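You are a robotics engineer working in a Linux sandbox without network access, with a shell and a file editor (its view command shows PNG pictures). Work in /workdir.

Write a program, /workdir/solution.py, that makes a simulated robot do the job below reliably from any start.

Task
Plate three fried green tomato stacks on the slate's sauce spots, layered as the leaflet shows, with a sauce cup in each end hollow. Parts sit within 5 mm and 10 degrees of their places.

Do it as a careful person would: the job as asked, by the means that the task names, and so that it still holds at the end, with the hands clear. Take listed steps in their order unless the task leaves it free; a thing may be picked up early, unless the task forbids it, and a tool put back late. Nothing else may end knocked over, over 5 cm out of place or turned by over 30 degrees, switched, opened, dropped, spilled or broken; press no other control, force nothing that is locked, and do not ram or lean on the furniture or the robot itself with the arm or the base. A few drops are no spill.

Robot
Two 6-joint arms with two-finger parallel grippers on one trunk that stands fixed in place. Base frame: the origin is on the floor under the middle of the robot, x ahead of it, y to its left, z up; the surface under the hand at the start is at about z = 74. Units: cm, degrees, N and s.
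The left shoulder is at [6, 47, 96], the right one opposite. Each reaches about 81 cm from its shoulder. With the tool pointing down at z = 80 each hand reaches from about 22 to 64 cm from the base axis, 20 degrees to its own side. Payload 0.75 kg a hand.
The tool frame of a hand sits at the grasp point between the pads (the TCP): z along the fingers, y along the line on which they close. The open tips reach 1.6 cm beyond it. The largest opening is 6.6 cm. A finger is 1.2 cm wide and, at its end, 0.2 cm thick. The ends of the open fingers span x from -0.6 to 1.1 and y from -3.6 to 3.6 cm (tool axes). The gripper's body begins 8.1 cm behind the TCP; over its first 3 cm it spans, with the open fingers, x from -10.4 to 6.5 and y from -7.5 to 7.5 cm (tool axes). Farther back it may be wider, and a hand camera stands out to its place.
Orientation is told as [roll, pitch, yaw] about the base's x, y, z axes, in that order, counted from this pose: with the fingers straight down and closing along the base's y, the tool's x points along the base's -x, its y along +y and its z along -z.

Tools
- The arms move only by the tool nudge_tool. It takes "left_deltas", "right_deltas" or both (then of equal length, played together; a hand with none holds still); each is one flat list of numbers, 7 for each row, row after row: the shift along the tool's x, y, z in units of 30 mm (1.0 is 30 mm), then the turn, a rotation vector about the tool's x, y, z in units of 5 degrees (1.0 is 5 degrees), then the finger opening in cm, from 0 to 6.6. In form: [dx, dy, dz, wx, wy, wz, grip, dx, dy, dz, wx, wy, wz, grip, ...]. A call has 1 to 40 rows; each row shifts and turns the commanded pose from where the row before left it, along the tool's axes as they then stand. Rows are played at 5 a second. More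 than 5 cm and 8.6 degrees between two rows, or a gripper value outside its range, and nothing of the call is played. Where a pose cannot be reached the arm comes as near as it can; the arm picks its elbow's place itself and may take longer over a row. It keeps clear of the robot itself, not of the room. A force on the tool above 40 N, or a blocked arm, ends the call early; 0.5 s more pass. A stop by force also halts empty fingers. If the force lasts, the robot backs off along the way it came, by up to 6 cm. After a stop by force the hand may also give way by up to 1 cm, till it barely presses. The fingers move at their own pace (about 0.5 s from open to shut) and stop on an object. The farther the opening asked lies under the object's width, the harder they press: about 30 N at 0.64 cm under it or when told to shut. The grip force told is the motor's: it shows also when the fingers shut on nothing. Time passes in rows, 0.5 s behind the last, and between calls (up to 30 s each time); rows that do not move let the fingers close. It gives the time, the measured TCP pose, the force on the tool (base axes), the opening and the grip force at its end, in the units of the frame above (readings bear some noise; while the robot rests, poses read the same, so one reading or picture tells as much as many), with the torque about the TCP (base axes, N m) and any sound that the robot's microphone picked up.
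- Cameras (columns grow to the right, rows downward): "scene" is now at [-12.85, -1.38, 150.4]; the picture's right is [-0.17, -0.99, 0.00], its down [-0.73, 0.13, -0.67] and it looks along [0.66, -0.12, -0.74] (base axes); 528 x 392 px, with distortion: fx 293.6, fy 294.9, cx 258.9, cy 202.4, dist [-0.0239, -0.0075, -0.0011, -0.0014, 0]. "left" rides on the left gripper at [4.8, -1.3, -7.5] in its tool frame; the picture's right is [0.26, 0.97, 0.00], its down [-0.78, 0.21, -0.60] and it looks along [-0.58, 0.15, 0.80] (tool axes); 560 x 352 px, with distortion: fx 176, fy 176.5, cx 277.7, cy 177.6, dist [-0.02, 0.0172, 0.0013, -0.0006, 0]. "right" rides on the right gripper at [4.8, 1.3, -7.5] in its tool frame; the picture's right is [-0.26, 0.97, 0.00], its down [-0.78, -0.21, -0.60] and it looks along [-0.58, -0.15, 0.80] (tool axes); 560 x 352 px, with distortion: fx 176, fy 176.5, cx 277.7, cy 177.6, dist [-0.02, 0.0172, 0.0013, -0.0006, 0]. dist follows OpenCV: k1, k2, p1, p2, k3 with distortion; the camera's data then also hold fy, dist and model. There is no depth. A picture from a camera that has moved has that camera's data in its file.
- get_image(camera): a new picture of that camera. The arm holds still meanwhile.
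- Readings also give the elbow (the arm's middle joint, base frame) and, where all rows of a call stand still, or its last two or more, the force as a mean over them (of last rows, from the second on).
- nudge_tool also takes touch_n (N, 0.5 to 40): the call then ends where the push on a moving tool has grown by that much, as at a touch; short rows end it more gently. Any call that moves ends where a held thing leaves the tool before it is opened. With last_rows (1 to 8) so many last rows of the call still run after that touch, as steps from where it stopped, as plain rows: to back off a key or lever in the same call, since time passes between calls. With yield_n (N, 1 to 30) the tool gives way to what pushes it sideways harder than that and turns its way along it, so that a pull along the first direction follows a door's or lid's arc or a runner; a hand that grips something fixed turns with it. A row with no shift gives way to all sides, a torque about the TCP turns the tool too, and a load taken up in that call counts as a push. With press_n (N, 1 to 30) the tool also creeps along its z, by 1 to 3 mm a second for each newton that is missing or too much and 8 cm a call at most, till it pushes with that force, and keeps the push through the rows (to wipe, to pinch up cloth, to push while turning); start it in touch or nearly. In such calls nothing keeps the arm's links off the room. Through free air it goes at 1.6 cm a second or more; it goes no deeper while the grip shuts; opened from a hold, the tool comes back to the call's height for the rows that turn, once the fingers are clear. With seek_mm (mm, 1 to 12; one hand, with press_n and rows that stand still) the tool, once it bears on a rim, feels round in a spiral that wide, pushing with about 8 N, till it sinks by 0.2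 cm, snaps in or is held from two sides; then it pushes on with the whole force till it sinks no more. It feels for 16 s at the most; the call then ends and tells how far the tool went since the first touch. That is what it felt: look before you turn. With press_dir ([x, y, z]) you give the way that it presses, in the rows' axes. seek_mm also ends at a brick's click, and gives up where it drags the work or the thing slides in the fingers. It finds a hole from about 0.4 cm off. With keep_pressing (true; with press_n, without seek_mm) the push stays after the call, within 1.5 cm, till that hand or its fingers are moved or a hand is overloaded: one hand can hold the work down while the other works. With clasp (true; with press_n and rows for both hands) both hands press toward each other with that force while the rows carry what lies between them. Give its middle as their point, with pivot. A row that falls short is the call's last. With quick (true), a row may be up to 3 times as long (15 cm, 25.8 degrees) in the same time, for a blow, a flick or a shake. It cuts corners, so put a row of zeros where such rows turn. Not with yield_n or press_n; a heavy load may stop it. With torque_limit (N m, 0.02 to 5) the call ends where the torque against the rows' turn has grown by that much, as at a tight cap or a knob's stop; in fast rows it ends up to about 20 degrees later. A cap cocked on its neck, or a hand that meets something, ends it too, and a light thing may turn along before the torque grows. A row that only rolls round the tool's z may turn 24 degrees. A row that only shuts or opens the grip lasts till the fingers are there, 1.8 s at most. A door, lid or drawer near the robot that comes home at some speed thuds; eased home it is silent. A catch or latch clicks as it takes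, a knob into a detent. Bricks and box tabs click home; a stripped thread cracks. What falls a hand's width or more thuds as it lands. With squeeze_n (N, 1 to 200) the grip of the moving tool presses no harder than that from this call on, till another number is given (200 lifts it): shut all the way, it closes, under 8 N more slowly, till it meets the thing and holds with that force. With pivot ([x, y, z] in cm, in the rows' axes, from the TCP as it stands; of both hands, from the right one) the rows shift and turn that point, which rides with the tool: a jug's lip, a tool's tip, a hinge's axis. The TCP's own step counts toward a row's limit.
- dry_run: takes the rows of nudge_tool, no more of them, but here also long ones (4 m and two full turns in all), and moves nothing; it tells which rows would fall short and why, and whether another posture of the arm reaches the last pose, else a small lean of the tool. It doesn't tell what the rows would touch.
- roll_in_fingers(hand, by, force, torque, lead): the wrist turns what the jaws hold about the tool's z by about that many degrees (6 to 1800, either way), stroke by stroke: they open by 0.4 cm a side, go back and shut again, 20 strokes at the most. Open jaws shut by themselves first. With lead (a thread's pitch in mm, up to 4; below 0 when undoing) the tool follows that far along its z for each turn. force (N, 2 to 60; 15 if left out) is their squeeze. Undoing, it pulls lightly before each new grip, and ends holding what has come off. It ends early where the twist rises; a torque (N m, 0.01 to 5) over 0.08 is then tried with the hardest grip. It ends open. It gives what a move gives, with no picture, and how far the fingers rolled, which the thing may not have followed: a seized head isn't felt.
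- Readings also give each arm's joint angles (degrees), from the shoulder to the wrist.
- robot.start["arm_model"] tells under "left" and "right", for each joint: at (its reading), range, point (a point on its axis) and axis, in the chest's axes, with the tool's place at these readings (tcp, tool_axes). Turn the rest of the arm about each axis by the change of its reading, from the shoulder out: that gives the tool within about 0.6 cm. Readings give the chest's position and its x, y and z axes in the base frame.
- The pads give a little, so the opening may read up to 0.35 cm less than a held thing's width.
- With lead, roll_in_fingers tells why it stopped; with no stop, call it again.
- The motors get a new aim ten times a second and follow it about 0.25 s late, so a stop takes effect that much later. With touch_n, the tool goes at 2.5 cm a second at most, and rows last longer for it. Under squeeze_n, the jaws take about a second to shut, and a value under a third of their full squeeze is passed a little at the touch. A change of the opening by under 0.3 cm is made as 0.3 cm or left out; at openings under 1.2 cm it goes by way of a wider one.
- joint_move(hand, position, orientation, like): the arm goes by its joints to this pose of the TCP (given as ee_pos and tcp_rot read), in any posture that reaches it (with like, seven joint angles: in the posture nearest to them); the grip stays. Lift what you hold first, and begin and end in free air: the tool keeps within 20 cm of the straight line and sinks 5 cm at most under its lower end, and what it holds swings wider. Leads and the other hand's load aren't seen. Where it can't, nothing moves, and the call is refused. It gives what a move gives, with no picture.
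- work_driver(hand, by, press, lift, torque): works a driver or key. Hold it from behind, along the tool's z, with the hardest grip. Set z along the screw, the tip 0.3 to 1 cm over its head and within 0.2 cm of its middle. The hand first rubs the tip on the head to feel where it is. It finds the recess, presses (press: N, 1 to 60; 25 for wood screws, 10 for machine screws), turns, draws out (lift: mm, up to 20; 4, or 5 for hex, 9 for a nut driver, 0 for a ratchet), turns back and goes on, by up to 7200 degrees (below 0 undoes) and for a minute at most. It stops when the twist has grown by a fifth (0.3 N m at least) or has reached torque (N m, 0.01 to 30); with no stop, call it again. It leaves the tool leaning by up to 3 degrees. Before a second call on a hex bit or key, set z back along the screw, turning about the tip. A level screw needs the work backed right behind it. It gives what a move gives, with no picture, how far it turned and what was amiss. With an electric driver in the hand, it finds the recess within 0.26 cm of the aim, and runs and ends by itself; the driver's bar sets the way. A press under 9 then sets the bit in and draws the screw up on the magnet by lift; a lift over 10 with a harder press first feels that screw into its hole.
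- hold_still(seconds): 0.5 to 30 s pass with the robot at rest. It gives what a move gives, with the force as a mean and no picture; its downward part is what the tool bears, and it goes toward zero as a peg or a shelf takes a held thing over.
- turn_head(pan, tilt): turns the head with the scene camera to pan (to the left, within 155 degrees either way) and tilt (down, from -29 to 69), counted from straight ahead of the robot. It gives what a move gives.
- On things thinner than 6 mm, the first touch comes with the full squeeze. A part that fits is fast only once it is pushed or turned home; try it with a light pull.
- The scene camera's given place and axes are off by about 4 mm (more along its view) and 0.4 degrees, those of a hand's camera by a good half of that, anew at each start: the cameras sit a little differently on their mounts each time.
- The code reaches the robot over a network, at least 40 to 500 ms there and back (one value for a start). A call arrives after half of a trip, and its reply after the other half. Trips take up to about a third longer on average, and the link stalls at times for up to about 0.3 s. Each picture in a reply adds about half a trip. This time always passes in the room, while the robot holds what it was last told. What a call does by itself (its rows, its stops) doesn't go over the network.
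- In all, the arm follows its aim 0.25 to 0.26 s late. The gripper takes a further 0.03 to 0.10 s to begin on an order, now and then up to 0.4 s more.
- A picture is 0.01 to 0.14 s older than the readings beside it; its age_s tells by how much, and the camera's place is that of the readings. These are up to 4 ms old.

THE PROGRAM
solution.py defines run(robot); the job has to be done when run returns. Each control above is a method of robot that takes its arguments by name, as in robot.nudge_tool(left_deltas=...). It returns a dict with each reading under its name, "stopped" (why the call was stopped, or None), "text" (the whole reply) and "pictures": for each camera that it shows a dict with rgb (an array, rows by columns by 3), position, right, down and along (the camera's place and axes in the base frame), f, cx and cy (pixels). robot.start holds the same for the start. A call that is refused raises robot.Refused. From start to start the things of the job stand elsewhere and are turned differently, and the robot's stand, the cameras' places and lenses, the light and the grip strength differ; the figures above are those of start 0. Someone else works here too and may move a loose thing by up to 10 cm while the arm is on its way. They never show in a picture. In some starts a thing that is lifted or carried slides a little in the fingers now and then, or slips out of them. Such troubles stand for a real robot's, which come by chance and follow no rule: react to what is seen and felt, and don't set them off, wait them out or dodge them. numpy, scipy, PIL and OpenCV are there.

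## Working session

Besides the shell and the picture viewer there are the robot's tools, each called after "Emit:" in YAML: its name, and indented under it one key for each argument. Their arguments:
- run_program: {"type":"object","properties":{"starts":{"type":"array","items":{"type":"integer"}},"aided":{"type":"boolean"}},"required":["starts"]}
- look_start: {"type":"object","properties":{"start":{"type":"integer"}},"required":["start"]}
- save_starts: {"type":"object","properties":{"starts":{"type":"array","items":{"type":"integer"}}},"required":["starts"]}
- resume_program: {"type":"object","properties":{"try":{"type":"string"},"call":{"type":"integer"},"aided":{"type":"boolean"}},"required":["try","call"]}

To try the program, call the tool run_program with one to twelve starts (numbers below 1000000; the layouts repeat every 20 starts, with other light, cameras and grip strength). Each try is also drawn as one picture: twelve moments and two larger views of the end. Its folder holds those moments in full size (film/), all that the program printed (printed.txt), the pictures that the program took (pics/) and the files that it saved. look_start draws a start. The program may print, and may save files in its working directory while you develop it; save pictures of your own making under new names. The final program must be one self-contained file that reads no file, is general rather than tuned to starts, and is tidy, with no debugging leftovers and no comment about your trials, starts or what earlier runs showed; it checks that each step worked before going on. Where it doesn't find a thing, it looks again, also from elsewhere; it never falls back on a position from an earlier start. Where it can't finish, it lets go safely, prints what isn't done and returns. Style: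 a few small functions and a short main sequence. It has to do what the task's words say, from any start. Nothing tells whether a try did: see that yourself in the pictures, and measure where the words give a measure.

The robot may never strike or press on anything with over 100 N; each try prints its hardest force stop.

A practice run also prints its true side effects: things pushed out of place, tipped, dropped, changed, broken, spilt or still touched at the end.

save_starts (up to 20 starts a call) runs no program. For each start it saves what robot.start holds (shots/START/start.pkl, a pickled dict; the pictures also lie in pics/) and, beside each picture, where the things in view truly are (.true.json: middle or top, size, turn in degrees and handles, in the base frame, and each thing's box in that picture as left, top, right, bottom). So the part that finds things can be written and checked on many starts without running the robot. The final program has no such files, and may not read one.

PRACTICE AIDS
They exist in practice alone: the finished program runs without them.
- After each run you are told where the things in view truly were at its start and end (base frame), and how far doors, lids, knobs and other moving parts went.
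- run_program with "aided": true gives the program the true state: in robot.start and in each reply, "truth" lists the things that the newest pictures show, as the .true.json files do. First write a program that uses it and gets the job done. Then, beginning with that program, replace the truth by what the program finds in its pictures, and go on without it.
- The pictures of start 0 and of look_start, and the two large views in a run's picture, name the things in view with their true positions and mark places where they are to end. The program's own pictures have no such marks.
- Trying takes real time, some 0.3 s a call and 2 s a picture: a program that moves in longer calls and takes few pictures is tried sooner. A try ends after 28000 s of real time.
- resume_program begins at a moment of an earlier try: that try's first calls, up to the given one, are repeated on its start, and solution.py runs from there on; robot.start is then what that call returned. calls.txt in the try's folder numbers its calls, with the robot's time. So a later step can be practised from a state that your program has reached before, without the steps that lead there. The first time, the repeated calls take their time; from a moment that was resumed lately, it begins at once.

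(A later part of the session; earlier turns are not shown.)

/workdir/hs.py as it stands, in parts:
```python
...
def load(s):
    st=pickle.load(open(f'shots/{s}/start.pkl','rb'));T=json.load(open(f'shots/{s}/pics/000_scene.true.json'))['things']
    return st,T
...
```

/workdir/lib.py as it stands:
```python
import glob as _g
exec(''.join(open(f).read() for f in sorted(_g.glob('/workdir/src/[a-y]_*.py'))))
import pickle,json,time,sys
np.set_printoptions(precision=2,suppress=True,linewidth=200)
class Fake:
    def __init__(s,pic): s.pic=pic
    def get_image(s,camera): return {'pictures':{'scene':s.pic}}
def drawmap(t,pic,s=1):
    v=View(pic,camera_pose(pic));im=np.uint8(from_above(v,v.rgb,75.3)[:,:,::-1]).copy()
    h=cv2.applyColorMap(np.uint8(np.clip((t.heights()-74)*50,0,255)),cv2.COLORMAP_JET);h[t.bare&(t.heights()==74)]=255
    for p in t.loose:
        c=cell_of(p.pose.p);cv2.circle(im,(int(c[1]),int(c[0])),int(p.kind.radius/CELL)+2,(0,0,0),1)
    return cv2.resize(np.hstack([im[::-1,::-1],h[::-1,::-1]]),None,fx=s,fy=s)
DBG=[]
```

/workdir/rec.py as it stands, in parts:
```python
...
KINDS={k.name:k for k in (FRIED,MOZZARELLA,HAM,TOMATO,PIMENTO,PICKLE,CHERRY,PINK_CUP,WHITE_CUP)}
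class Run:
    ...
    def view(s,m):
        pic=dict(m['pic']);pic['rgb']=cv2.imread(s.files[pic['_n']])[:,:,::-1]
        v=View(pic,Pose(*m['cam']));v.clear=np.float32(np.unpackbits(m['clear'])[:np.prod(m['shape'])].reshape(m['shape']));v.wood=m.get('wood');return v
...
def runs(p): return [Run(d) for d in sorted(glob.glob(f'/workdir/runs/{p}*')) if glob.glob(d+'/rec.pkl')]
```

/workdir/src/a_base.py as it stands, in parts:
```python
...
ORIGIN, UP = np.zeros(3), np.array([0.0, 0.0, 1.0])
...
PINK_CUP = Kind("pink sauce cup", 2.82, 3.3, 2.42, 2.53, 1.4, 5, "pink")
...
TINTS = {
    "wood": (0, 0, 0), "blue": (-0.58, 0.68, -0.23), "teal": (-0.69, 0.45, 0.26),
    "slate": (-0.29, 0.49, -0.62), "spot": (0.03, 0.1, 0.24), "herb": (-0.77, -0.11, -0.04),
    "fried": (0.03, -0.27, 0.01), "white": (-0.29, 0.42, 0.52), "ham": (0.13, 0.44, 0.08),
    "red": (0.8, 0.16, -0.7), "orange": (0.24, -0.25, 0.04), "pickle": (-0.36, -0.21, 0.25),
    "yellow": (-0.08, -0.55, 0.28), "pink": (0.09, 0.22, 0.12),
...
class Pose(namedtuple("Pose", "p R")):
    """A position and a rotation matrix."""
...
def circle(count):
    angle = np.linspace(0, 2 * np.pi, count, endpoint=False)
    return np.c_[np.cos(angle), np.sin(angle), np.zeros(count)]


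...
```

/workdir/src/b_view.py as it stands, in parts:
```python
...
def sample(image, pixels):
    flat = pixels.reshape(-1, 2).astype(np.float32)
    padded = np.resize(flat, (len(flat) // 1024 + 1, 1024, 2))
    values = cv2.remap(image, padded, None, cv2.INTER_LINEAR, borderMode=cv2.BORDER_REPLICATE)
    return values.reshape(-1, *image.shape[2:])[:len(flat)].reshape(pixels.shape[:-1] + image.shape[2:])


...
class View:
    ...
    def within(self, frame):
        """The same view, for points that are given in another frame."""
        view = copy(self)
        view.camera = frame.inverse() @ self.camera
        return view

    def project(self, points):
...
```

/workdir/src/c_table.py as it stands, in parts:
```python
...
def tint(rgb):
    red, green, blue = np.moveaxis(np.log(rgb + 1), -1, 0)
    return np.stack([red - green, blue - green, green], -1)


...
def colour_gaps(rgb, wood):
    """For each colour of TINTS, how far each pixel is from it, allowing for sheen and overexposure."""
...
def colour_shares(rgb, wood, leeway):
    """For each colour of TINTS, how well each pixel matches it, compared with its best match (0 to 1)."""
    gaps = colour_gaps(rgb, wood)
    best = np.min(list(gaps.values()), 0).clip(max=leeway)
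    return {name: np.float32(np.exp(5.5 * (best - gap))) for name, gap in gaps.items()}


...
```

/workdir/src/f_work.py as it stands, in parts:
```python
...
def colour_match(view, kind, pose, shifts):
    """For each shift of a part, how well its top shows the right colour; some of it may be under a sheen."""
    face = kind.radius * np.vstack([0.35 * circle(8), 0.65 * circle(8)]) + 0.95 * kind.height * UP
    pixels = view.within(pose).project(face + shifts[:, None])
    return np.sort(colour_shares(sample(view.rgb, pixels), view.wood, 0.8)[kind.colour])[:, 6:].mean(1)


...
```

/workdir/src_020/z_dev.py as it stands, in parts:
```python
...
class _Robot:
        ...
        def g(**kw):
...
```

View /workdir/runs/037_start109/film.png

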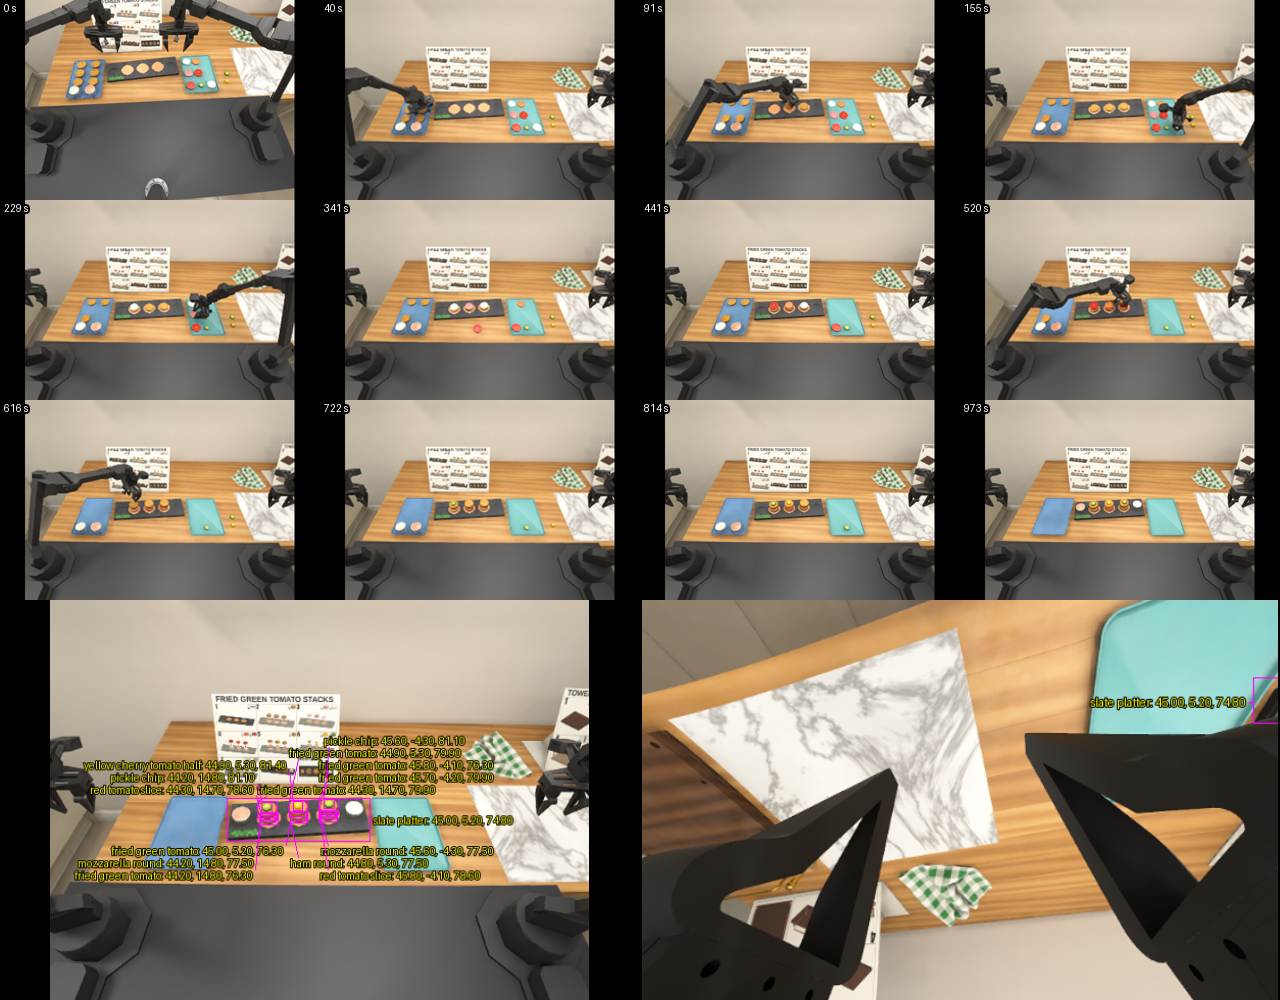

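```bash
cd /workdir && ls runs/037_start109 runs/037_start109/film | head -50; sed -n '/\[405 746\]/,/CHECK cherry/p' runs/037_start109/dev.txt | cut -c1-170; echo; sed -n '/\[478 982\]/,/\[492/p' runs/037_start108/dev.txt | cut -c1-170; cat ov.py
```

```text
runs/037_start109:
calls.txt
dev.txt
film
film.png
pics
printed.txt
rec.pkl
solution.py

runs/037_start109/film:
00_0s.png
01_40s.png
02_91s.png
03_155s.png
04_229s.png
05_341s.png
06_441s.png
07_520s.png
08_616s.png
09_722s.png
10_814s.png
11_973s.png
[405 746] TEXT nudge_tool stopped in row 26 (right hand): the held thing left the tool; the commanded pose is now the measured one {}
[405 746] SETBACK the right arm was stopped: stopped in row 26 (right hand): the held thing left the tool; the commanded pose is now the measured one
[407 748]    grip 0 -> 0.0 moved [ 0.1 -0.3  0.8]
[410 754] LOOK 4 of 4 slate [45.54  5.38 74.  ]
[412 760]    part cherry [36.98 -0.39 73.17] d_mm [-30.  -13.6 -47.2] tilt [ 0. -0.] sup 0.99 
[414 767] HUNT cherry tomato half [39.98  0.97 82.13] -> (array([36.98, -0.39, 73.17]), 0)
[414 767] MOVE cherry tomato half left [36.98 -0.39 73.17] -> 2 [45.54  5.38 80.46] lean 20 yaws 0 -45 cost 32.9
[416 775]    part cherry [37.31 -0.49 73.84] d_mm [ 3.4 -1.   6.7] tilt [-0.2 -0.1] sup 1.0 
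[418 778]    part cherry [37.25 -0.5  73.96] d_mm [-0.5 -0.1  1.2] tilt [-0.2 -0.1] sup 1.0 
[419 780]    trim [-1.7 -0.3 -0.7] -> [-0.4 -0.8 -0. ] calls 1
[422 785]    trim [-2.2  0.5 -1.5] -> [-1.3 -0.3 -0.9] calls 2
[423 787]    grip 0 -> 2.81 moved [-0.  -1.  -0.1]
[425 790]    part cherry [37.1  -0.77 77.04] d_mm [-0.6  0.   0.6] tilt [-0.8  0.7] sup 0.96 
[425 790]    load  [-0.1  0.1  0.3] axis [-1.1 -0. ] w 2.81
[427 794]    part cherry [45.46  5.25 82.15] d_mm [ 0.6 -0.7 -1.6] tilt [0.4 0.2] sup 0.98 
[427 794]    load  [ 0.3 -0.2 -1.1] axis [-0.4  0.1] w 2.81
[427 794]    slate d_mm [-0.8 -0.   0.  -0.   0.   0. ] errors [-0.4  0.3 -0.7  0.7  1.8  0.2  0.9  0.4 -0.2] sup 1.0
[429 796]    part cherry [45.41  5.41 80.79] d_mm [ 0.6 -0.6 -1.5] tilt [ 0.3 -0.2] sup 0.95 
[429 796]    load  [ 0.3 -0.  -1. ] axis [-0.3  0. ] w 2.81
[429 796]    slate d_mm [ 0.2  0.   0.  -0.  -0.  -0. ] errors [-0.4  0.3 -0.7  0.7  1.8  0.3  0.9  0.4 -0.2] sup 1.0
[430 798]    trim [-1.6  0.7 -0.8] -> [-0.7 -0.4  0. ] calls 1
[432 802]    trim [-0.7 -0.4  3.5] -> [ 0.1  0.2 -0.1] calls 2
[433 802]    part cherry [45.7   5.27 80.39] d_mm [ 1.9 -1.4 -2.4] tilt [ 0.2 -0.2] sup 0.9 
[433 802]    load  [ 1.1  0.2 -1.5] axis [0.8 0. ] w 2.81
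[433 802]    slate d_mm [ 0.2 -0.2  0.1 -0.   0.  -0. ] errors [-0.4  0.3 -0.7  0.7  1.8  0.3  0.9  0.4 -0.2] sup 1.0
[434 803]    grip 4.3 -> 4.33 moved [-0.8 -0.6 -0.1]
[436 805]    slate d_mm [-0.2 -0.  -0.2  0.1  0.   0. ] errors [-0.4  0.3 -0.7  0.8  1.9  0.2  0.9  0.4 -0.1] sup 0.99
[436 805]    part cherry [45.67  5.25 80.47] d_mm [ 1.4 -1.3  0.1] tilt [ 0.1 -0. ] sup 0.65 
[436 805] CHECK cherry 2 l lean 20 w 2.81 held [1.1 0.1 0.3] end [1.9 0.1 0.1] err 1.9 true 

[478 982]    slate d_mm [-0.3  0.1  0.2  0.1  0.2  0.1] errors [ 0.1  0.3 -0.8  1.  -1.8  5.9 -0.1 -0.5 -0.1] sup 1.0
[478 982]    part white  [ 47.21 -12.98  75.12] d_mm [-0.  -0.7 -0.3] tilt [-0.4  0.9] sup 0.89 
[478 982] CHECK white  4 r lean 0 w 5.33 held [-0.7  0.2  1.3] end [-0.2  0.1 -0.3] err 0.3 true 
[482 991] LOOK 1 of 1 slate [48.17  4.86 74.  ]
[482 991] MOVE pink sauce cup left [32.8  38.18 74.37] -> 0 [49.12 22.63 75.15] lean 0 yaws -20 -65 cost 0.2
[484 995] SETBACK the pink sauce cup is not where it was expected
[484 995]    part FAIL pink sauce cup [32.8  38.18 74.37] sup [0.89 0.89 0.9  0.89 0.89 0.89 0.75 0.89 0.73 0.74 0.77 0.7  0.55] 
[488 1004] LOOK 1 of 1 slate [48.17  4.86 74.  ]
[490 1009]    part pink s [33.19 37.99 74.32] d_mm [ 3.9 -2.  -5.2] tilt [-2.  -0.5] sup 0.94 
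[492 1018] HUNT pink sauce cup [32.8  38.19 74.37] -> (array([33.08, 37.96, 74.31]), 0)
# overlay sheet: python3 ov.py run "[call numbers]" cols scale [crop]
import pickle,sys,cv2,glob,numpy as np
run=glob.glob(f'runs/{sys.argv[1]}*')[0];ns=eval(sys.argv[2]);cols=int(sys.argv[3]);s=float(sys.argv[4]);crop=eval(sys.argv[5]) if len(sys.argv)>5 else (0,352,0,560)
R=pickle.load(open(run+'/rec.pkl','rb')) if glob.glob(run+'/rec.pkl') else [];ims=[]
for n in ns:
    k=[r['k'] for r in R if r['what']=='pic' and r['n']==n]
    if not k:continue
    f=[x for x in sorted(glob.glob(f'{run}/pics/*.png'),key=lambda x:int(x.split('/')[-1].split('_')[0])) if '/000_' not in x][k[0]-1:]
    im=cv2.resize(cv2.imread(f[0]),None,fx=s,fy=s,interpolation=cv2.INTER_CUBIC)
    for k,r in enumerate([r for r in R if r['what']=='draw' and r['n']==n]):
        for u in r['uv']:
            if abs(u).max()<2000:cv2.circle(im,tuple(np.int32(((u+.5)*s-.5)*16)),12,[(0,255,0),(255,255,0),(255,0,255)][k%3],-1,cv2.LINE_AA,4)
    im=im[int(crop[0]*s):int(crop[1]*s),int(crop[2]*s):int(crop[3]*s)].copy();cv2.putText(im,str(n),(5,20),0,.7,(0,255,255),2);ims.append(im)
while len(ims)%cols:ims.append(ims[0]*0)
cv2.imwrite('v/z.png',np.vstack([np.hstack(ims[k:k+cols]) for k in range(0,len(ims),cols)]))
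```

```bash
cd /workdir && python3 ov.py 037_start108 "[484,490]" 2 1.5 && cp v/z.png v/z1.png && python3 ov.py 037_start109 "[412,416,418,436]" 2 1.3
```

```text
(no output)
```

View /workdir/v/z1.png

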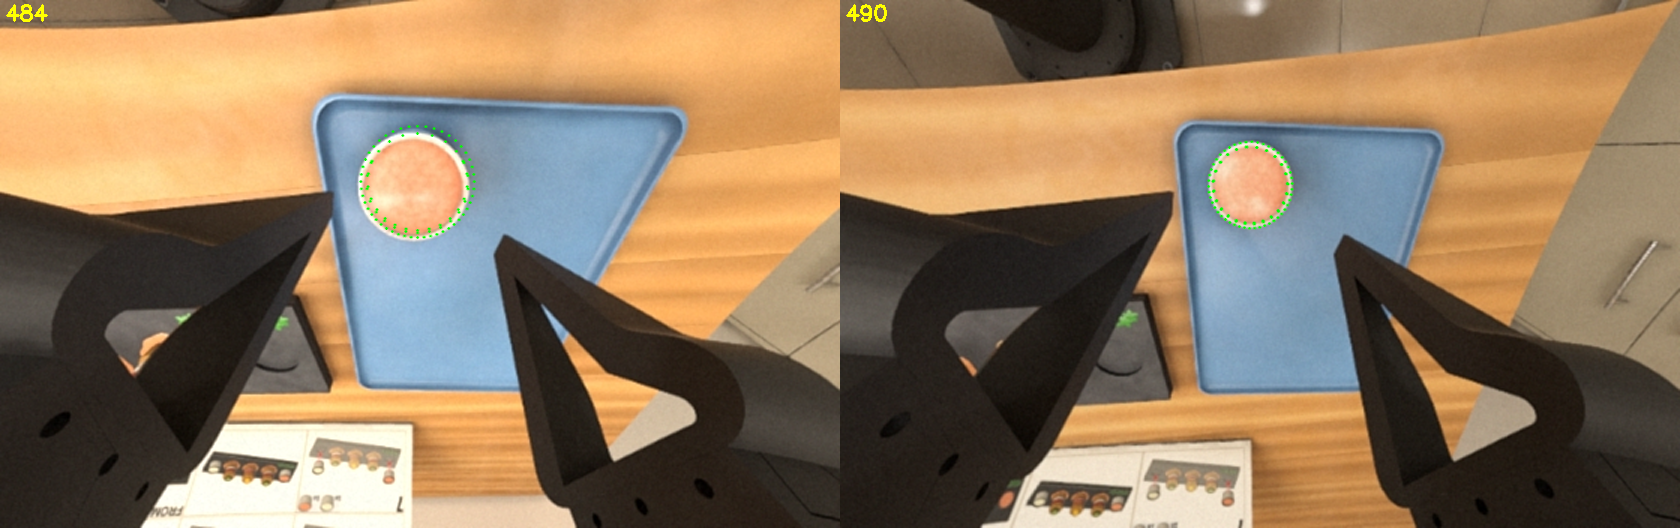

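View /workdir/v/z.png

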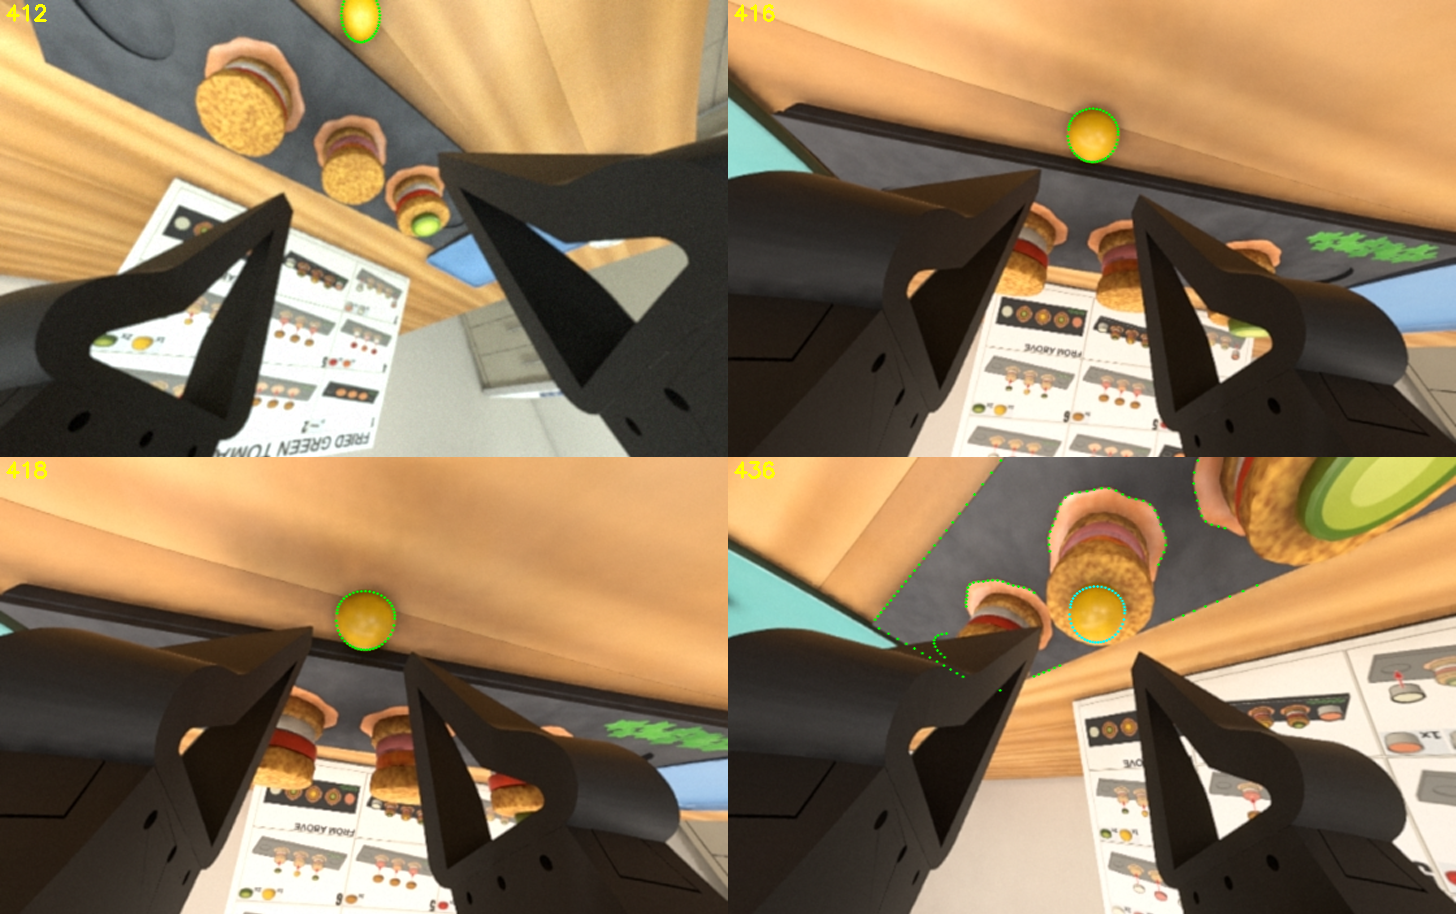

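```bash
cd /workdir && cat r1.py; cat rec.py; cat cm.py
```

```text
from rec import *
from multiprocessing import Pool
def one(a):
    run,r=a;v=run.view(r['view']);k=KINDS[r['kind']];n=r['view']['pic']['_n']
    try:p=sight_part(v,k,Pose(*r['pose']),r['spread'],*r['a'])
    except Setback:return (run.d[-2:],n,k.name,'FAIL','out' in r)
    if 'out' not in r or norm(p.p-r['out'][0])>.15:return (run.d[-2:],n,k.name,bool(r['a']),p.p-r['pose'][0],round(tilt_of(p)),r['out'][0]-r['pose'][0] if 'out' in r else None)
J=[(run,r) for run in runs(sys.argv[1]) for r in run.R if r['what']=='part' and not r['k']]
t0=time.time()
for x in Pool(2).map(one,J,20):
    if x:print(*x)
print(len(J),time.time()-t0)
from lib import *
import glob
KINDS={k.name:k for k in (FRIED,MOZZARELLA,HAM,TOMATO,PIMENTO,PICKLE,CHERRY,PINK_CUP,WHITE_CUP)}
class Run:
    def __init__(s,d):
        s.d=d;s.R=pickle.load(open(d+'/rec.pkl','rb'))
        F=[x for x in sorted(glob.glob(f'{d}/pics/*.png'),key=lambda x:int(x.split('/')[-1].split('_')[0])) if '/000_' not in x]
        s.files={r['n']:F[r['k']-1] for r in s.R if r['what']=='pic' and r['k']<=len(F)}
        for a,b in []:
            if a['what']=='part' and 'out' in b: a['out']=b['out']
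        s.log=open(d+'/dev.txt').read().split('\n')
    def view(s,m):
        pic=dict(m['pic']);pic['rgb']=cv2.imread(s.files[pic['_n']])[:,:,::-1]
        v=View(pic,Pose(*m['cam']));v.clear=np.float32(np.unpackbits(m['clear'])[:np.prod(m['shape'])].reshape(m['shape']));v.wood=m.get('wood');return v
    def arm(s,n): return s.files[n].split('_')[-1][:-4]
def runs(p): return [Run(d) for d in sorted(glob.glob(f'/workdir/runs/{p}*')) if glob.glob(d+'/rec.pkl')]
from rec import *
import collections
D=collections.defaultdict(list)
for r in runs('020')+runs('015')+runs('016'):
    for p in r.R:
        if p['what']!='part' or 'out' not in p or not 1<p['spread'][0]<3: continue
        v=r.view(p['view']);kind=KINDS[p['kind']];pose=Pose(*p['out'])
        face=kind.radius*np.vstack([0.35*circle(8),0.65*circle(8)])+0.95*kind.height*UP
        rgb=sample(v.rgb,v.within(pose).project(face));s=np.sort(colour_shares(rgb,v.wood)[kind.colour]);g=np.sort(colour_gaps(rgb,v.wood)[kind.colour])
        D[kind.name].append((s[8:].mean(),s[6:].mean(),s[8],g[:8].mean()))
for k,v in D.items():
    v=np.array(v);print(k[:8],len(v),'top8',np.percentile(v[:,0],[0,3,10]),'top10',np.percentile(v[:,1],[0,3,10]),'med',np.percentile(v[:,2],[0,3,10]),'gap',np.percentile(v[:,3],[50,90,97,100]))
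```

```bash
cd /workdir && cat lib.py; cat > cm2.py <<'E'
from rec import *
import collections
D=collections.defaultdict(list)
for r in runs('020')+runs('032')+runs('037'):
    for p in r.R:
        if p['what']!='part' or not 1<p['spread'][0]<3: continue
        kind=KINDS[p['kind']]
        if 'out' not in p and not (kind is PINK_CUP and '108' in r.d): continue
        v=r.view(p['view']);pose=Pose(*p.get('out',(np.array([33.08,37.96,74.31]),np.eye(3))))
        face=kind.radius*np.vstack([0.35*circle(8),0.65*circle(8)])+0.95*kind.height*UP
        rgb=sample(v.rgb,v.within(pose).project(face));m=colour_match(v,kind,pose,ORIGIN[None])[0]
        t=np.median(tint(rgb)-tint(v.wood),0);g=colour_gaps(rgb,v.wood);b=min(g,key=lambda k:np.median(g[k]))
        D[kind.name].append((m,*t))
        if m<.8:print(r.d[-12:],kind.name,round(m,2),t,np.median(rgb,0),v.wood,b)
for k,v in D.items():
    v=np.array(v);print(k[:8],len(v),np.percentile(v[:,0],[0,3,10]),'med',np.median(v[:,1:],0),'sd',v[:,1:].std(0),TINTS[KINDS[k].colour])
E
python3 cm2.py
```

```text
import glob as _g
exec(''.join(open(f).read() for f in sorted(_g.glob('/workdir/src/[a-y]_*.py'))))
import pickle,json,time,sys
np.set_printoptions(precision=2,suppress=True,linewidth=200)
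class Fake:
    def __init__(s,pic): s.pic=pic
    def get_image(s,camera): return {'pictures':{'scene':s.pic}}
def drawmap(t,pic,s=1):
    v=View(pic,camera_pose(pic));im=np.uint8(from_above(v,v.rgb,75.3)[:,:,::-1]).copy()
    h=cv2.applyColorMap(np.uint8(np.clip((t.heights()-74)*50,0,255)),cv2.COLORMAP_JET);h[t.bare&(t.heights()==74)]=255
    for p in t.loose:
        c=cell_of(p.pose.p);cv2.circle(im,(int(c[1]),int(c[0])),int(p.kind.radius/CELL)+2,(0,0,0),1)
    return cv2.resize(np.hstack([im[::-1,::-1],h[::-1,::-1]]),None,fx=s,fy=s)
DBG=[]
/020_start41 cherry tomato half 0.73 [-0.04 -0.77  0.4 ] [213.16 171.43  49.26] [148.94 114.68  72.68] yellow
/020_start45 cherry tomato half 0.63 [-0.03 -0.72  0.17] [196.68 155.25  46.87] [172.96 130.74  79.84] yellow
/020_start48 red tomato 0.17 [-0.21  0.37  0.31] [220.95 196.   159.61] [183.39 142.42  88.93] white
/020_start49 cherry tomato half 0.76 [-0.05 -0.63  0.31] [203.9  153.99  49.7 ] [154.92 113.14  68.16] yellow
/020_start53 cherry tomato half 0.61 [-0.05 -0.77  0.34] [225.94 182.58  52.51] [170.15 129.67  79.23] yellow
/020_start53 cherry tomato half 0.76 [-0.04 -0.62  0.26] [210.09 167.74  54.74] [170.15 129.67  79.23] yellow
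/020_start59 pink sauce cup 0.66 [-0.07  0.26  0.58] [254.73 205.74 177.9 ] [152.7  115.13  76.31] spot
/020_start87 red tomato 0.79 [0.22 0.43 0.08] [249.   145.87 129.95] [186.46 134.82  77.82] ham
/020_start90 cherry tomato half 0.71 [-0.05 -0.51  0.23] [173.1  137.67  50.13] [147.12 108.79  65.97] fried
/020_start90 cherry tomato half 0.8 [-0.05 -0.48  0.19] [169.94 131.93  51.23] [147.12 108.79  65.97] yellow
/020_start90 cherry tomato half 0.76 [-0.04 -0.58  0.17] [163.61 128.89  45.9 ] [147.12 108.79  65.97] yellow
/032_start45 cherry tomato half 0.63 [-0.03 -0.75  0.22] [209.02 163.92  48.09] [173.03 130.72  79.8 ] yellow
/032_start49 cherry tomato half 0.73 [-0.05 -0.67  0.35] [213.76 161.23  49.07] [154.85 113.19  68.14] yellow
/032_start53 red tomato 0.78 [0.29 0.43 0.12] [254.23 146.15 137.51] [169.43 129.44  79.08] red
/032_start53 cherry tomato half 0.6 [-0.05 -0.73  0.44] [244.53 200.64  59.  ] [169.43 129.44  79.08] yellow
037_start101 cherry tomato half 0.64 [-0.04 -0.79  0.37] [216.15 173.    48.01] [156.38 118.97  75.58] yellow
037_start102 red tomato 0.77 [0.22 0.41 0.09] [253.   144.83 134.13] [185.77 132.58  81.68] ham
037_start102 cherry tomato half 0.72 [-0.07 -0.57  0.31] [236.17 181.93  58.87] [185.77 132.58  81.68] yellow
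037_start103 red tomato 0.72 [0.19 0.45 0.13] [202.86 123.82 113.6 ] [147.14 108.14  62.77] red
037_start103 cherry tomato half 0.72 [-0.06 -0.78  0.41] [206.91 162.88  43.28] [147.14 108.14  62.77] yellow
037_start105 cherry tomato half 0.63 [-0.04 -0.76  0.25] [185.11 149.88  44.02] [150.99 116.28  74.71] yellow
037_start106 cherry tomato half 0.63 [-0.04 -0.75  0.31] [189.89 146.81  38.09] [147.96 107.9   67.23] yellow
037_start108 pink sauce cup 0.56 [-0.05  0.26  0.32] [254.85 192.56 143.96] [194.12 139.57  80.42] spot
037_start109 cherry tomato half 0.72 [-0.03 -0.68  0.32] [226.14 187.3   55.95] [169.11 135.15  84.06] yellow
037_start109 cherry tomato half 0.73 [-0.05 -0.72  0.46] [247.34 190.94  47.81] [164.16 120.08  73.93] yellow
fried to 153 [1. 1. 1.] med [ 0.05 -0.29  0.11] sd [0.01 0.02 0.11] (0.03, -0.27, 0.01)
mozzarel 72 [1. 1. 1.] med [-0.27  0.42  0.63] sd [0.02 0.02 0.09] (-0.29, 0.42, 0.52)
ham 27 [1. 1. 1.] med [0.15 0.45 0.17] sd [0.02 0.01 0.08] (0.13, 0.44, 0.08)
red toma 71 [0.17 0.77 0.84] med [ 0.65  0.33 -0.38] sd [0.23 0.08 0.27] (0.8, 0.16, -0.7)
pimento  28 [0.83 0.97 1.  ] med [ 0.3  -0.26  0.07] sd [0.05 0.06 0.09] (0.24, -0.25, 0.04)
pickle 71 [0.84 0.96 1.  ] med [-0.33 -0.13  0.47] sd [0.01 0.13 0.11] (-0.36, -0.21, 0.25)
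cherry t 43 [0.6  0.62 0.63] med [-0.05 -0.68  0.32] sd [0.02 0.11 0.1 ] (-0.08, -0.55, 0.28)
white sa 41 [1. 1. 1.] med [-0.29  0.39  0.66] sd [0.02 0.03 0.1 ] (-0.29, 0.42, 0.52)
pink sau 27 [0.56 0.64 0.91] med [0.09 0.22 0.29] sd [0.06 0.02 0.12] (0.09, 0.22, 0.12)
```

```bash
cd /workdir; for f in s1.py s2.py s3.py r2.py; do echo "== $f"; cat $f; done; nproc
```

```text
== s1.py
from rec import *
from collections import defaultdict
from scipy.optimize import minimize
def shape2(kind,sx,sy):
    out=circle(48);st=np.array([sx,sy,1]);tang=unit(np.cross(UP,out)*st)
    def outline(eye):
        rounding = kind.radius if kind is CHERRY else 0
        rim = out * (kind.radius - rounding) + UP * (kind.height - rounding)
        sight, foot = eye / st - rim, out * kind.foot + 0.05 * UP
        facing = (sight * out).sum(1) / sight[:, 2]
        if rounding:
            dome = rim + rounding * unit(out - UP * facing[:, None])
            return np.where(facing[:, None] > 0, foot, dome) * st, tang, np.ones(len(out))
        low = (facing > 0.15 + (kind.radius - kind.foot) / kind.height) & (kind not in CUPS)
        flesh = slice(0, len(out) * (kind is PICKLE), 2)
        points = np.vstack([rim, foot[low], rim[flesh] * [0.78, 0.78, 1]])
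        return points * st, np.vstack([tang, tang[low], tang[flesh]]), np.ones(len(points))
    return outline
D=defaultdict(list)
for run in runs('014')+runs('012'):
    last=None
    for r in run.R:
        if r['what']=='part' and r['a'] and r.get('truth'):
            k=KINDS[r['kind']];n=r['view']['pic']['_n'];g=Pose(*r['pose']);sq=r['a'][0]
            if k in CUPS or (last and n-last[0]<12 and last[1] is k and last[2]>=2): continue
            last=(n,k,last[2]+1 if last and n-last[0]<12 else 1)
            T=[t for t in r['truth'] if k.name.split()[0] in t['name']]
            if not T: continue
            t=min(T,key=lambda t:norm(np.r_[t['centre'][:2],t['foot_top_z'][0]]-g.p))
            z=(t['foot_top_z'][0]+t['foot_top_z'][1]-k.height)/2
            v=run.view(r['view']);best=[]
            for e in (0,.15,.3,.45,.6,.75):
                sh=shape2(k,sq**-e,sq)
                s=search(v,sh,g,lattice((.5,0,.3),.1),1.2,3);o=[]
                for _,x in s:
                    p,sup=fit(v,sh,g,k.height*UP,(.9,.1,.6,1,3,.01),(3,2,2,2),np.r_[x,0,0,0])
                    X,Tn,w=sh(p.inverse().apply(v.camera.p));m,st,_=v.edges(p.apply(X),Tn@p.R.T,2)
                    o.append((round(float((st*np.exp(-m**2/.5)).sum()/len(X)),2),round(10*(p.p[2]-z),1)))
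                best.append(max(o))
            D[k.name].append((sq,[b[0] for b in best],[b[1] for b in best]))
for k,d in D.items():
    print(k,len(d),'sq',np.mean([x[0] for x in d]).round(2),'score',np.mean([x[1] for x in d],0),'dz',np.mean([x[2] for x in d],0),'sd',np.std([x[2] for x in d],0))
== s2.py
from rec import *
from collections import defaultdict
D=defaultdict(list);C=defaultdict(list)
for run in runs('014'):
    for r in run.R:
        if r['what']=='part' and r.get('truth') and 'out' in r:
            k=KINDS[r['kind']];p=Pose(*r['out']);v=run.view(r['view'])
            face = np.vstack([f * k.radius * circle(8) for f in (.35,.65)]) + UP * k.height * (0.9 if k is CHERRY or k in CUPS else 1)
            sh=colour_shares(sample(v.rgb,v.project(p.apply(face))),v.wood)[k.colour]
            C[k.name,bool(r['a'])].append((sh[8:].mean(),np.sort(sh)[-5:].mean()))
            T=[t for t in r['truth'] if k.name.split()[0] in t['name']]
            if not T or r['a']: continue
            t=min(T,key=lambda t:norm(np.r_[t['centre'][:2],t['foot_top_z'][0]]-p.p))
            z=(t['foot_top_z'][0]+t['foot_top_z'][1]-k.height)/2
            D[k.name,r['spread'][0],r['spread'][2]].append(10*(p.p[2]-z))
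for k,d in sorted(D.items()): print(k,len(d),np.mean(d).round(1),np.std(d).round(1))
for k,d in sorted(C.items()): print(k,len(d),np.min(d,0),np.mean(d,0))
== s3.py
from rec import *
from collections import defaultdict
C=defaultdict(list);cols=['fried','white','ham','red','orange','pickle','yellow','pink']
for run in runs('014'):
    for r in run.R:
        if r['what']=='part' and 'out' in r and not r['a']:
            k=KINDS[r['kind']];p=Pose(*r['out']);v=run.view(r['view'])
            face = np.vstack([f * k.radius * circle(8) for f in (.35,.65)]) + UP * k.height * (0.9 if k is CHERRY or k in CUPS else 1)
            S=colour_shares(sample(v.rgb,v.project(p.apply(face))),v.wood)
            C[k.name].append([np.sort(S[c])[-8:].mean() for c in cols])
print(cols)
for k,d in sorted(C.items()): print(k[:8],'own min',np.min(d,0)[cols.index(KINDS[k].colour)].round(2),'max',np.max(d,0))
== r2.py
from rec import *
from multiprocessing import Pool
def one(a):
    run,r=a;v=run.view(r['view']);k=KINDS[r['kind']];n=r['view']['pic']['_n'];sp=(8,8,*r['spread'][2:]);t0=time.time()
    g=r['k']['ground'] if '020' in run.d else ndimage.minimum_filter(r['k']['ground'],5)
    lk=[q for q in run.R if q['what']=='look' and q['n']<=n][-1];h=np.where(g>170,g-99,g);h=ndimage.maximum_filter(h,5)
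    for nm,b in lk['loose']: h=np.maximum(h,(norm((GRID-b)[...,:2])<KINDS[nm].radius)*(b[2]+KINDS[nm].height))
    g=(g,ndimage.maximum_filter(h,5))
    try:p=levelled(k,sight_part(v,k,Pose(*r['pose']),sp,ground=g))
    except Setback:p=None
    o=levelled(k,Pose(*r['out'])) if 'out' in r else None
    if not r['truth']: return run.d[-2:],n,k.name[:6],p and (p.p.round(1),round(tilt_of(p))),o and (o.p.round(1),round(tilt_of(o))),0
    sl=[q for q in run.R if q['what']=='look' and q['n']<=n and q.get('truth')][-1];ts=[t for t in sl['truth'] if 'slate' in t['name']][0];off=sl['slate'][0][:2]-ts['centre'][:2]
    T=[t for t in r['truth']+sl['truth'] if k.name.split()[0] in t['name']]
    def f(p):
        if p is None:return None
        if not T:return '?'
        t=min(T,key=lambda t:norm(np.r_[t['centre'][:2]+off,t['centre'][2]]-p.apply(k.height/2*UP)));e=p.apply(k.height/2*UP)-np.r_[t['centre'][:2]+off,t['centre'][2]]
        return round(float(norm(e[:2])),1),round(float(e[2]),1),round(tilt_of(p)),t['tilt']
    return run.d[-2:],n,k.name[:6],f(p),f(o),round(time.time()-t0,1)
J=[]
for run in runs(sys.argv[1]):
    J+=[(run,r) for r in run.R if r['what']=='part' and r['k']]
R=Pool(2).map(one,J,1)
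ok=lambda f:f and f!='?' and len(f)==4 and f[0]<1.2 and abs(f[1])<.6 and abs(f[2]-f[3])<9
print(len(R),'new ok',sum(bool(ok(r[3])) for r in R),'old ok',sum(bool(ok(r[4])) for r in R),'time',np.mean([r[5] for r in R]),max(r[5] for r in R))
for r in R:
    if not ok(r[3]) and (r[3] or r[4]):print(*r[:5])
2
```

```bash
cd /workdir && cat > cm3.py <<'E'
from rec import *
import collections,os
if not os.path.exists('cm3.pkl'):
    S=[]
    for r in runs('020')+runs('032')+runs('037')+runs('015')+runs('016'):
        for p in r.R:
            if p['what']!='part' or not 1<p['spread'][0]<3: continue
            kind=KINDS[p['kind']]
            if 'out' not in p and not (kind is PINK_CUP and '108' in r.d): continue
            v=r.view(p['view']);pose=Pose(*p.get('out',(np.array([33.08,37.96,74.31]),np.eye(3))))
            if v.wood is None: continue
            face=kind.radius*np.vstack([0.35*circle(8),0.65*circle(8)])
            S.append((r.d[-12:],kind.name,v.wood,{h:sample(v.rgb,v.within(pose).project(face+h*kind.height*UP)) for h in (.95,.8,.7)}))
    pickle.dump(S,open('cm3.pkl','wb'))
S=pickle.load(open('cm3.pkl','rb'));cols=['fried','white','ham','red','orange','pickle','yellow','pink']
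def go(h,lee=0.8):
    D=collections.defaultdict(list)
    for d,k,w,R in S:
        if 'start48' in d and k=='red tomato':continue
        sh=colour_shares(R[h],w,lee);D[k].append([np.sort(sh[c])[6:].mean() for c in cols])
    for k,v in D.items():
        v=np.array(v);print(k[:8].ljust(8),len(v),np.percentile(v[:,cols.index(KINDS[k].colour)],[0,3,10]),'max',v.max(0))
print(cols);go(.95);print();go(.8);TINTS['yellow']=(-.06,-.64,.3);TINTS['pink']=(.09,.23,.2);print();go(.95)
E
python3 cm3.py
```

```text
['fried', 'white', 'ham', 'red', 'orange', 'pickle', 'yellow', 'pink']
fried to 269 [0.75 1.   1.  ] max [1.   0.   0.   0.02 0.33 0.   1.   0.01]
mozzarel 124 [1. 1. 1.] max [0. 1. 0. 0. 0. 0. 0. 0.]
ham      50 [1. 1. 1.] max [0.   0.13 1.   0.42 0.   0.   0.   0.16]
red toma 116 [0.58 0.78 1.  ] max [0.   0.58 1.   1.   0.02 0.   0.   0.22]
pimento  47 [0.83 1.   1.  ] max [0.62 0.   0.   0.7  1.   0.   0.09 0.02]
pickle   126 [0.84 0.87 1.  ] max [0.   0.89 0.   0.01 0.   1.   0.28 0.  ]
cherry t 68 [0.59 0.61 0.63] max [0.37 0.3  0.   0.01 0.2  0.11 1.   0.01]
white sa 65 [1. 1. 1.] max [0. 1. 0. 0. 0. 0. 0. 0.]
pink sau 43 [0.56 0.69 0.95] max [0.   0.81 0.25 0.37 0.33 0.02 0.01 1.  ]

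fried to 269 [0.93 1.   1.  ] max [1.   0.   0.   0.04 0.38 0.   1.   0.  ]
mozzarel 124 [1. 1. 1.] max [0. 1. 0. 0. 0. 0. 0. 0.]
ham      50 [1. 1. 1.] max [0.   0.22 1.   0.4  0.   0.   0.   0.18]
red toma 116 [0.58 0.79 0.98] max [0.   0.61 1.   1.   0.02 0.   0.   0.28]
pimento  47 [0.82 1.   1.  ] max [0.61 0.   0.   0.74 1.   0.   0.08 0.03]
pickle   126 [0.77 0.93 1.  ] max [0.   0.91 0.   0.01 0.   1.   0.3  0.  ]
cherry t 68 [0.56 0.63 0.75] max [0.47 0.   0.   0.01 0.02 0.07 1.   0.01]
white sa 65 [1. 1. 1.] max [0. 1. 0. 0. 0. 0. 0. 0.]
pink sau 43 [0.45 0.68 0.93] max [0.   0.85 0.22 0.41 0.27 0.02 0.01 1.  ]

fried to 269 [0.58 1.   1.  ] max [1.   0.   0.   0.02 0.33 0.   1.   0.  ]
mozzarel 124 [1. 1. 1.] max [0. 1. 0. 0. 0. 0. 0. 0.]
ham      50 [1. 1. 1.] max [0.   0.13 1.   0.42 0.   0.   0.   0.28]
red toma 116 [0.58 0.78 1.  ] max [0.   0.58 1.   1.   0.02 0.   0.   0.32]
pimento  47 [0.83 1.   1.  ] max [0.62 0.   0.   0.7  1.   0.   0.07 0.02]
pickle   126 [0.84 0.87 1.  ] max [0.   0.89 0.   0.01 0.   1.   0.23 0.01]
cherry t 68 [0.67 0.68 0.78] max [0.36 0.3  0.   0.01 0.2  0.14 1.   0.01]
white sa 65 [1. 1. 1.] max [0. 1. 0. 0. 0. 0. 0. 0.]
pink sau 43 [0.88 0.92 1.  ] max [0.   0.81 0.16 0.47 0.44 0.02 0.   1.  ]
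```

```bash
cd /workdir && cat > cm4.py <<'E'
from rec import *
S=pickle.load(open('cm3.pkl','rb'))
n=0
for d,k,w,R in S:
    if 'cherry' in k:
        sh=colour_shares(R[.95],w,.8)['yellow']
        if np.sort(sh)[6:].mean()<.7 and n<4:
            n+=1;print(d);print((tint(R[.95])-tint(w)).T);print(sh)
E
python3 cm4.py
```

```text
/020_start45
[[-0.04 -0.04 -0.04 -0.06 -0.06 -0.05 -0.04 -0.03  0.01  0.01 -0.01 -0.02 -0.06 -0.03 -0.03  0.02]
 [-0.93 -0.97 -0.69 -0.42 -0.52 -0.75 -1.12 -1.06 -0.08 -0.16 -1.03 -1.05 -0.42 -1.42 -0.54 -0.07]
 [ 0.21  0.21  0.22  0.24  0.21  0.19  0.17  0.17 -0.01  0.    0.14  0.12  0.18  0.1   0.05 -0.08]]
[0.1  0.05 1.   1.   1.   1.   0.   0.01 0.03 0.1  0.01 0.01 1.   0.   1.   0.02]
/020_start53
[[-0.05 -0.04 -0.04 -0.06 -0.09 -0.07 -0.06 -0.06  0.03  0.03 -0.02 -0.03 -0.08 -0.05 -0.05 -0.  ]
 [-0.87 -0.99 -1.06 -0.68 -0.29 -0.6  -0.95 -0.94  0.01 -0.03 -0.86 -0.97 -0.33 -0.89 -0.44 -0.  ]
 [ 0.37  0.35  0.34  0.37  0.42  0.38  0.38  0.38  0.03  0.02  0.27  0.26  0.34  0.29  0.28  0.13]]
[0.33 0.03 0.01 1.   1.   1.   0.07 0.09 0.01 0.01 0.37 0.05 1.   0.27 1.   0.02]
/032_start45
[[-0.03 -0.04 -0.04 -0.06 -0.06 -0.05 -0.04 -0.03  0.01  0.01 -0.02 -0.01 -0.06 -0.03 -0.03  0.02]
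 [-0.97 -1.01 -0.78 -0.42 -0.52 -0.73 -1.12 -1.1  -0.05 -0.14 -1.01 -1.12 -0.42 -1.29 -0.58 -0.1 ]
 [ 0.27  0.27  0.27  0.29  0.26  0.24  0.23  0.25  0.06  0.06  0.22  0.2   0.22  0.15  0.13 -0.01]]
[0.05 0.02 1.   1.   1.   1.   0.   0.01 0.03 0.17 0.02 0.   1.   0.   1.   0.04]
/032_start53
[[-0.05 -0.06 -0.05 -0.07 -0.09 -0.07 -0.06 -0.05  0.02  0.03 -0.01 -0.04 -0.08 -0.05 -0.05  0.01]
 [-0.88 -1.   -1.05 -0.59 -0.28 -0.62 -0.92 -0.99  0.03 -0.06 -0.98 -0.85 -0.37 -0.94 -0.36 -0.  ]
 [ 0.45  0.46  0.45  0.47  0.49  0.45  0.45  0.45  0.12  0.09  0.35  0.38  0.43  0.37  0.37  0.2 ]]
[0.26 0.03 0.01 1.   1.   1.   0.12 0.03 0.01 0.03 0.04 0.51 1.   0.09 1.   0.02]
```

```bash
cd /workdir && ls -t *.py | head -40; for f in t4.py t3.py hs.py; do echo "== $f"; head -40 $f; done
```

```text
cm4.py
cm3.py
cm2.py
solution.py
x1.py
x_head.py
p3.py
r7.py
r6.py
r5.py
r4.py
nv.py
r1.py
r2.py
e4.py
cm.py
cupr.py
pk.py
dent.py
h4.py
c3.py
r3.py
c2.py
p2.py
b1.py
h3.py
h2.py
h1.py
hd.py
rep.py
s3.py
s2.py
s1.py
rec.py
p1.py
c1.py
ed.py
q1.py
j1.py
ov.py
== t4.py
from lib import *
class FR(Fake):
    def __init__(s,st): s.start=st;s.pic=st['pictures']['scene']
def ang(R): return f"{np.degrees(np.arctan2(-R[1,0],-R[0,0])):.0f}"
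for s in eval(sys.argv[1]):
    st=pickle.load(open(f'shots/{s}/start.pkl','rb'));r=FR(st);t=Table(r);t.look();arms=[Arm(r,'left'),Arm(r,'right')];out=[];t0=time.time()
    t.relief[(t.relief==TABLE+1.5)&~t.bare&(abs(GRID[...,1])<45)&(GRID[...,0]>45)&(t.floor==TABLE)]=TABLE
    while t.missing():
        try:m=plan(t,arms,*next_place(t,arms))
        except Setback as e:out.append(str(e));break
        t.loose=[o for o in t.loose if o is not m.part]
        out.append(f"{m.part.kind.name[:3]}{m.arm.name[0].upper()}{m.place if m.place is not None else tuple(int(v) for v in m.seat.p[:2])}:{np.degrees(np.arccos(-m.grip[2,2])):.0f}/{ang(m.grip)}/{ang(m.drop)}={m.cost:.0f}")
        if m.place is None:t.relays.append(m.seat.p);t.loose.append(Part(m.part.kind,m.seat))
        else:t.piles[m.place].append(m.part.kind)
        if len(out)>35:break
    print(s,len(out),round(time.time()-t0),*out)
== t3.py
from lib import *
for s in (11,22,30,35,36,9,0):
    pic=pickle.load(open(f'shots/{s}/start.pkl','rb'))['pictures']['scene'];T=json.load(open(f'shots/{s}/pics/000_scene.true.json'))['things']
    v=View(pic,camera_pose(pic));wood=wood_colour(from_above(v,v.rgb,TABLE)[15:100,50:-50]);t=Table(Fake(pic));t.find_slate(v,colour_shares(v.rgb,wood))
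    off=t.slate.p[:2]-[x for x in T if 'slate' in x['name']][0]['centre'][:2];o=[]
    for n,k in(('pimento','orange'),('fried','fried'),('yellow','yellow'),('ham','ham')):
        x=[x for x in T if n in x['name']][0];c=np.median(sample(v.rgb,v.project(np.r_[x['centre'][:2]+off,75.4]+lattice((.7,.7,0),.2))),0)
        r,b,l=TINTS[k];o+=[n,c.round(0),(wood*np.exp(l+np.array([r,0,b]))).round(0)]
    print(s,wood.round(0),*o)
for s in (3,10,13):
    pic=pickle.load(open(f'shots/{s}/start.pkl','rb'))['pictures']['scene']
    v=View(pic,camera_pose(pic));wood=wood_colour(from_above(v,v.rgb,TABLE)[15:100,50:-50]);sh=colour_shares(v.rgb,wood)
    dark, points = from_above(v, sh["slate"], TABLE + 1), kernel_points(25)
    scores = np.array([blob_scores(dark, slate_gap(points @ about(2, yaw)), 0.3) for yaw in range(0, 180, 4)])
    st,r,c=np.unravel_index(scores.argmax(), scores.shape);print(s,st*4,GRID[r,c],scores.max())
== hs.py
import pickle,json,numpy as np,cv2
from vis import *
np.set_printoptions(precision=2,suppress=True,linewidth=200)
def load(s):
    st=pickle.load(open(f'shots/{s}/start.pkl','rb'));T=json.load(open(f'shots/{s}/pics/000_scene.true.json'))['things']
    return st,T
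def top(v,z,res=.25,x=(20,72),y=(-72,66)):
    X,Y=np.meshgrid(np.arange(x[1],x[0],-res),np.arange(y[1],y[0],-res),indexing='ij')
    return sample(v.rgb,v.project(np.stack([X,Y,X*0+z],-1)))
if __name__=='__main__':
    ims=[]
    for s in range(20):
        st,T=load(s);v=View(st['pictures']['scene']);im=top(v,74,.33)[:,:,::-1].copy();cv2.putText(im,str(s),(5,20),0,.6,(0,0,255),2);ims.append(im)
    cv2.imwrite('v/z.png',np.vstack([np.hstack(ims[k:k+3]) for k in range(2,20,3)]))
    print({k:(v if k!='pictures' else 0) for k,v in st.items() if k not in('text','arm_model')})
    print([j['range'] for j in st['arm_model']['left']['joints']] if 'joints' in st['arm_model']['left'] else st['arm_model']['left'])
```

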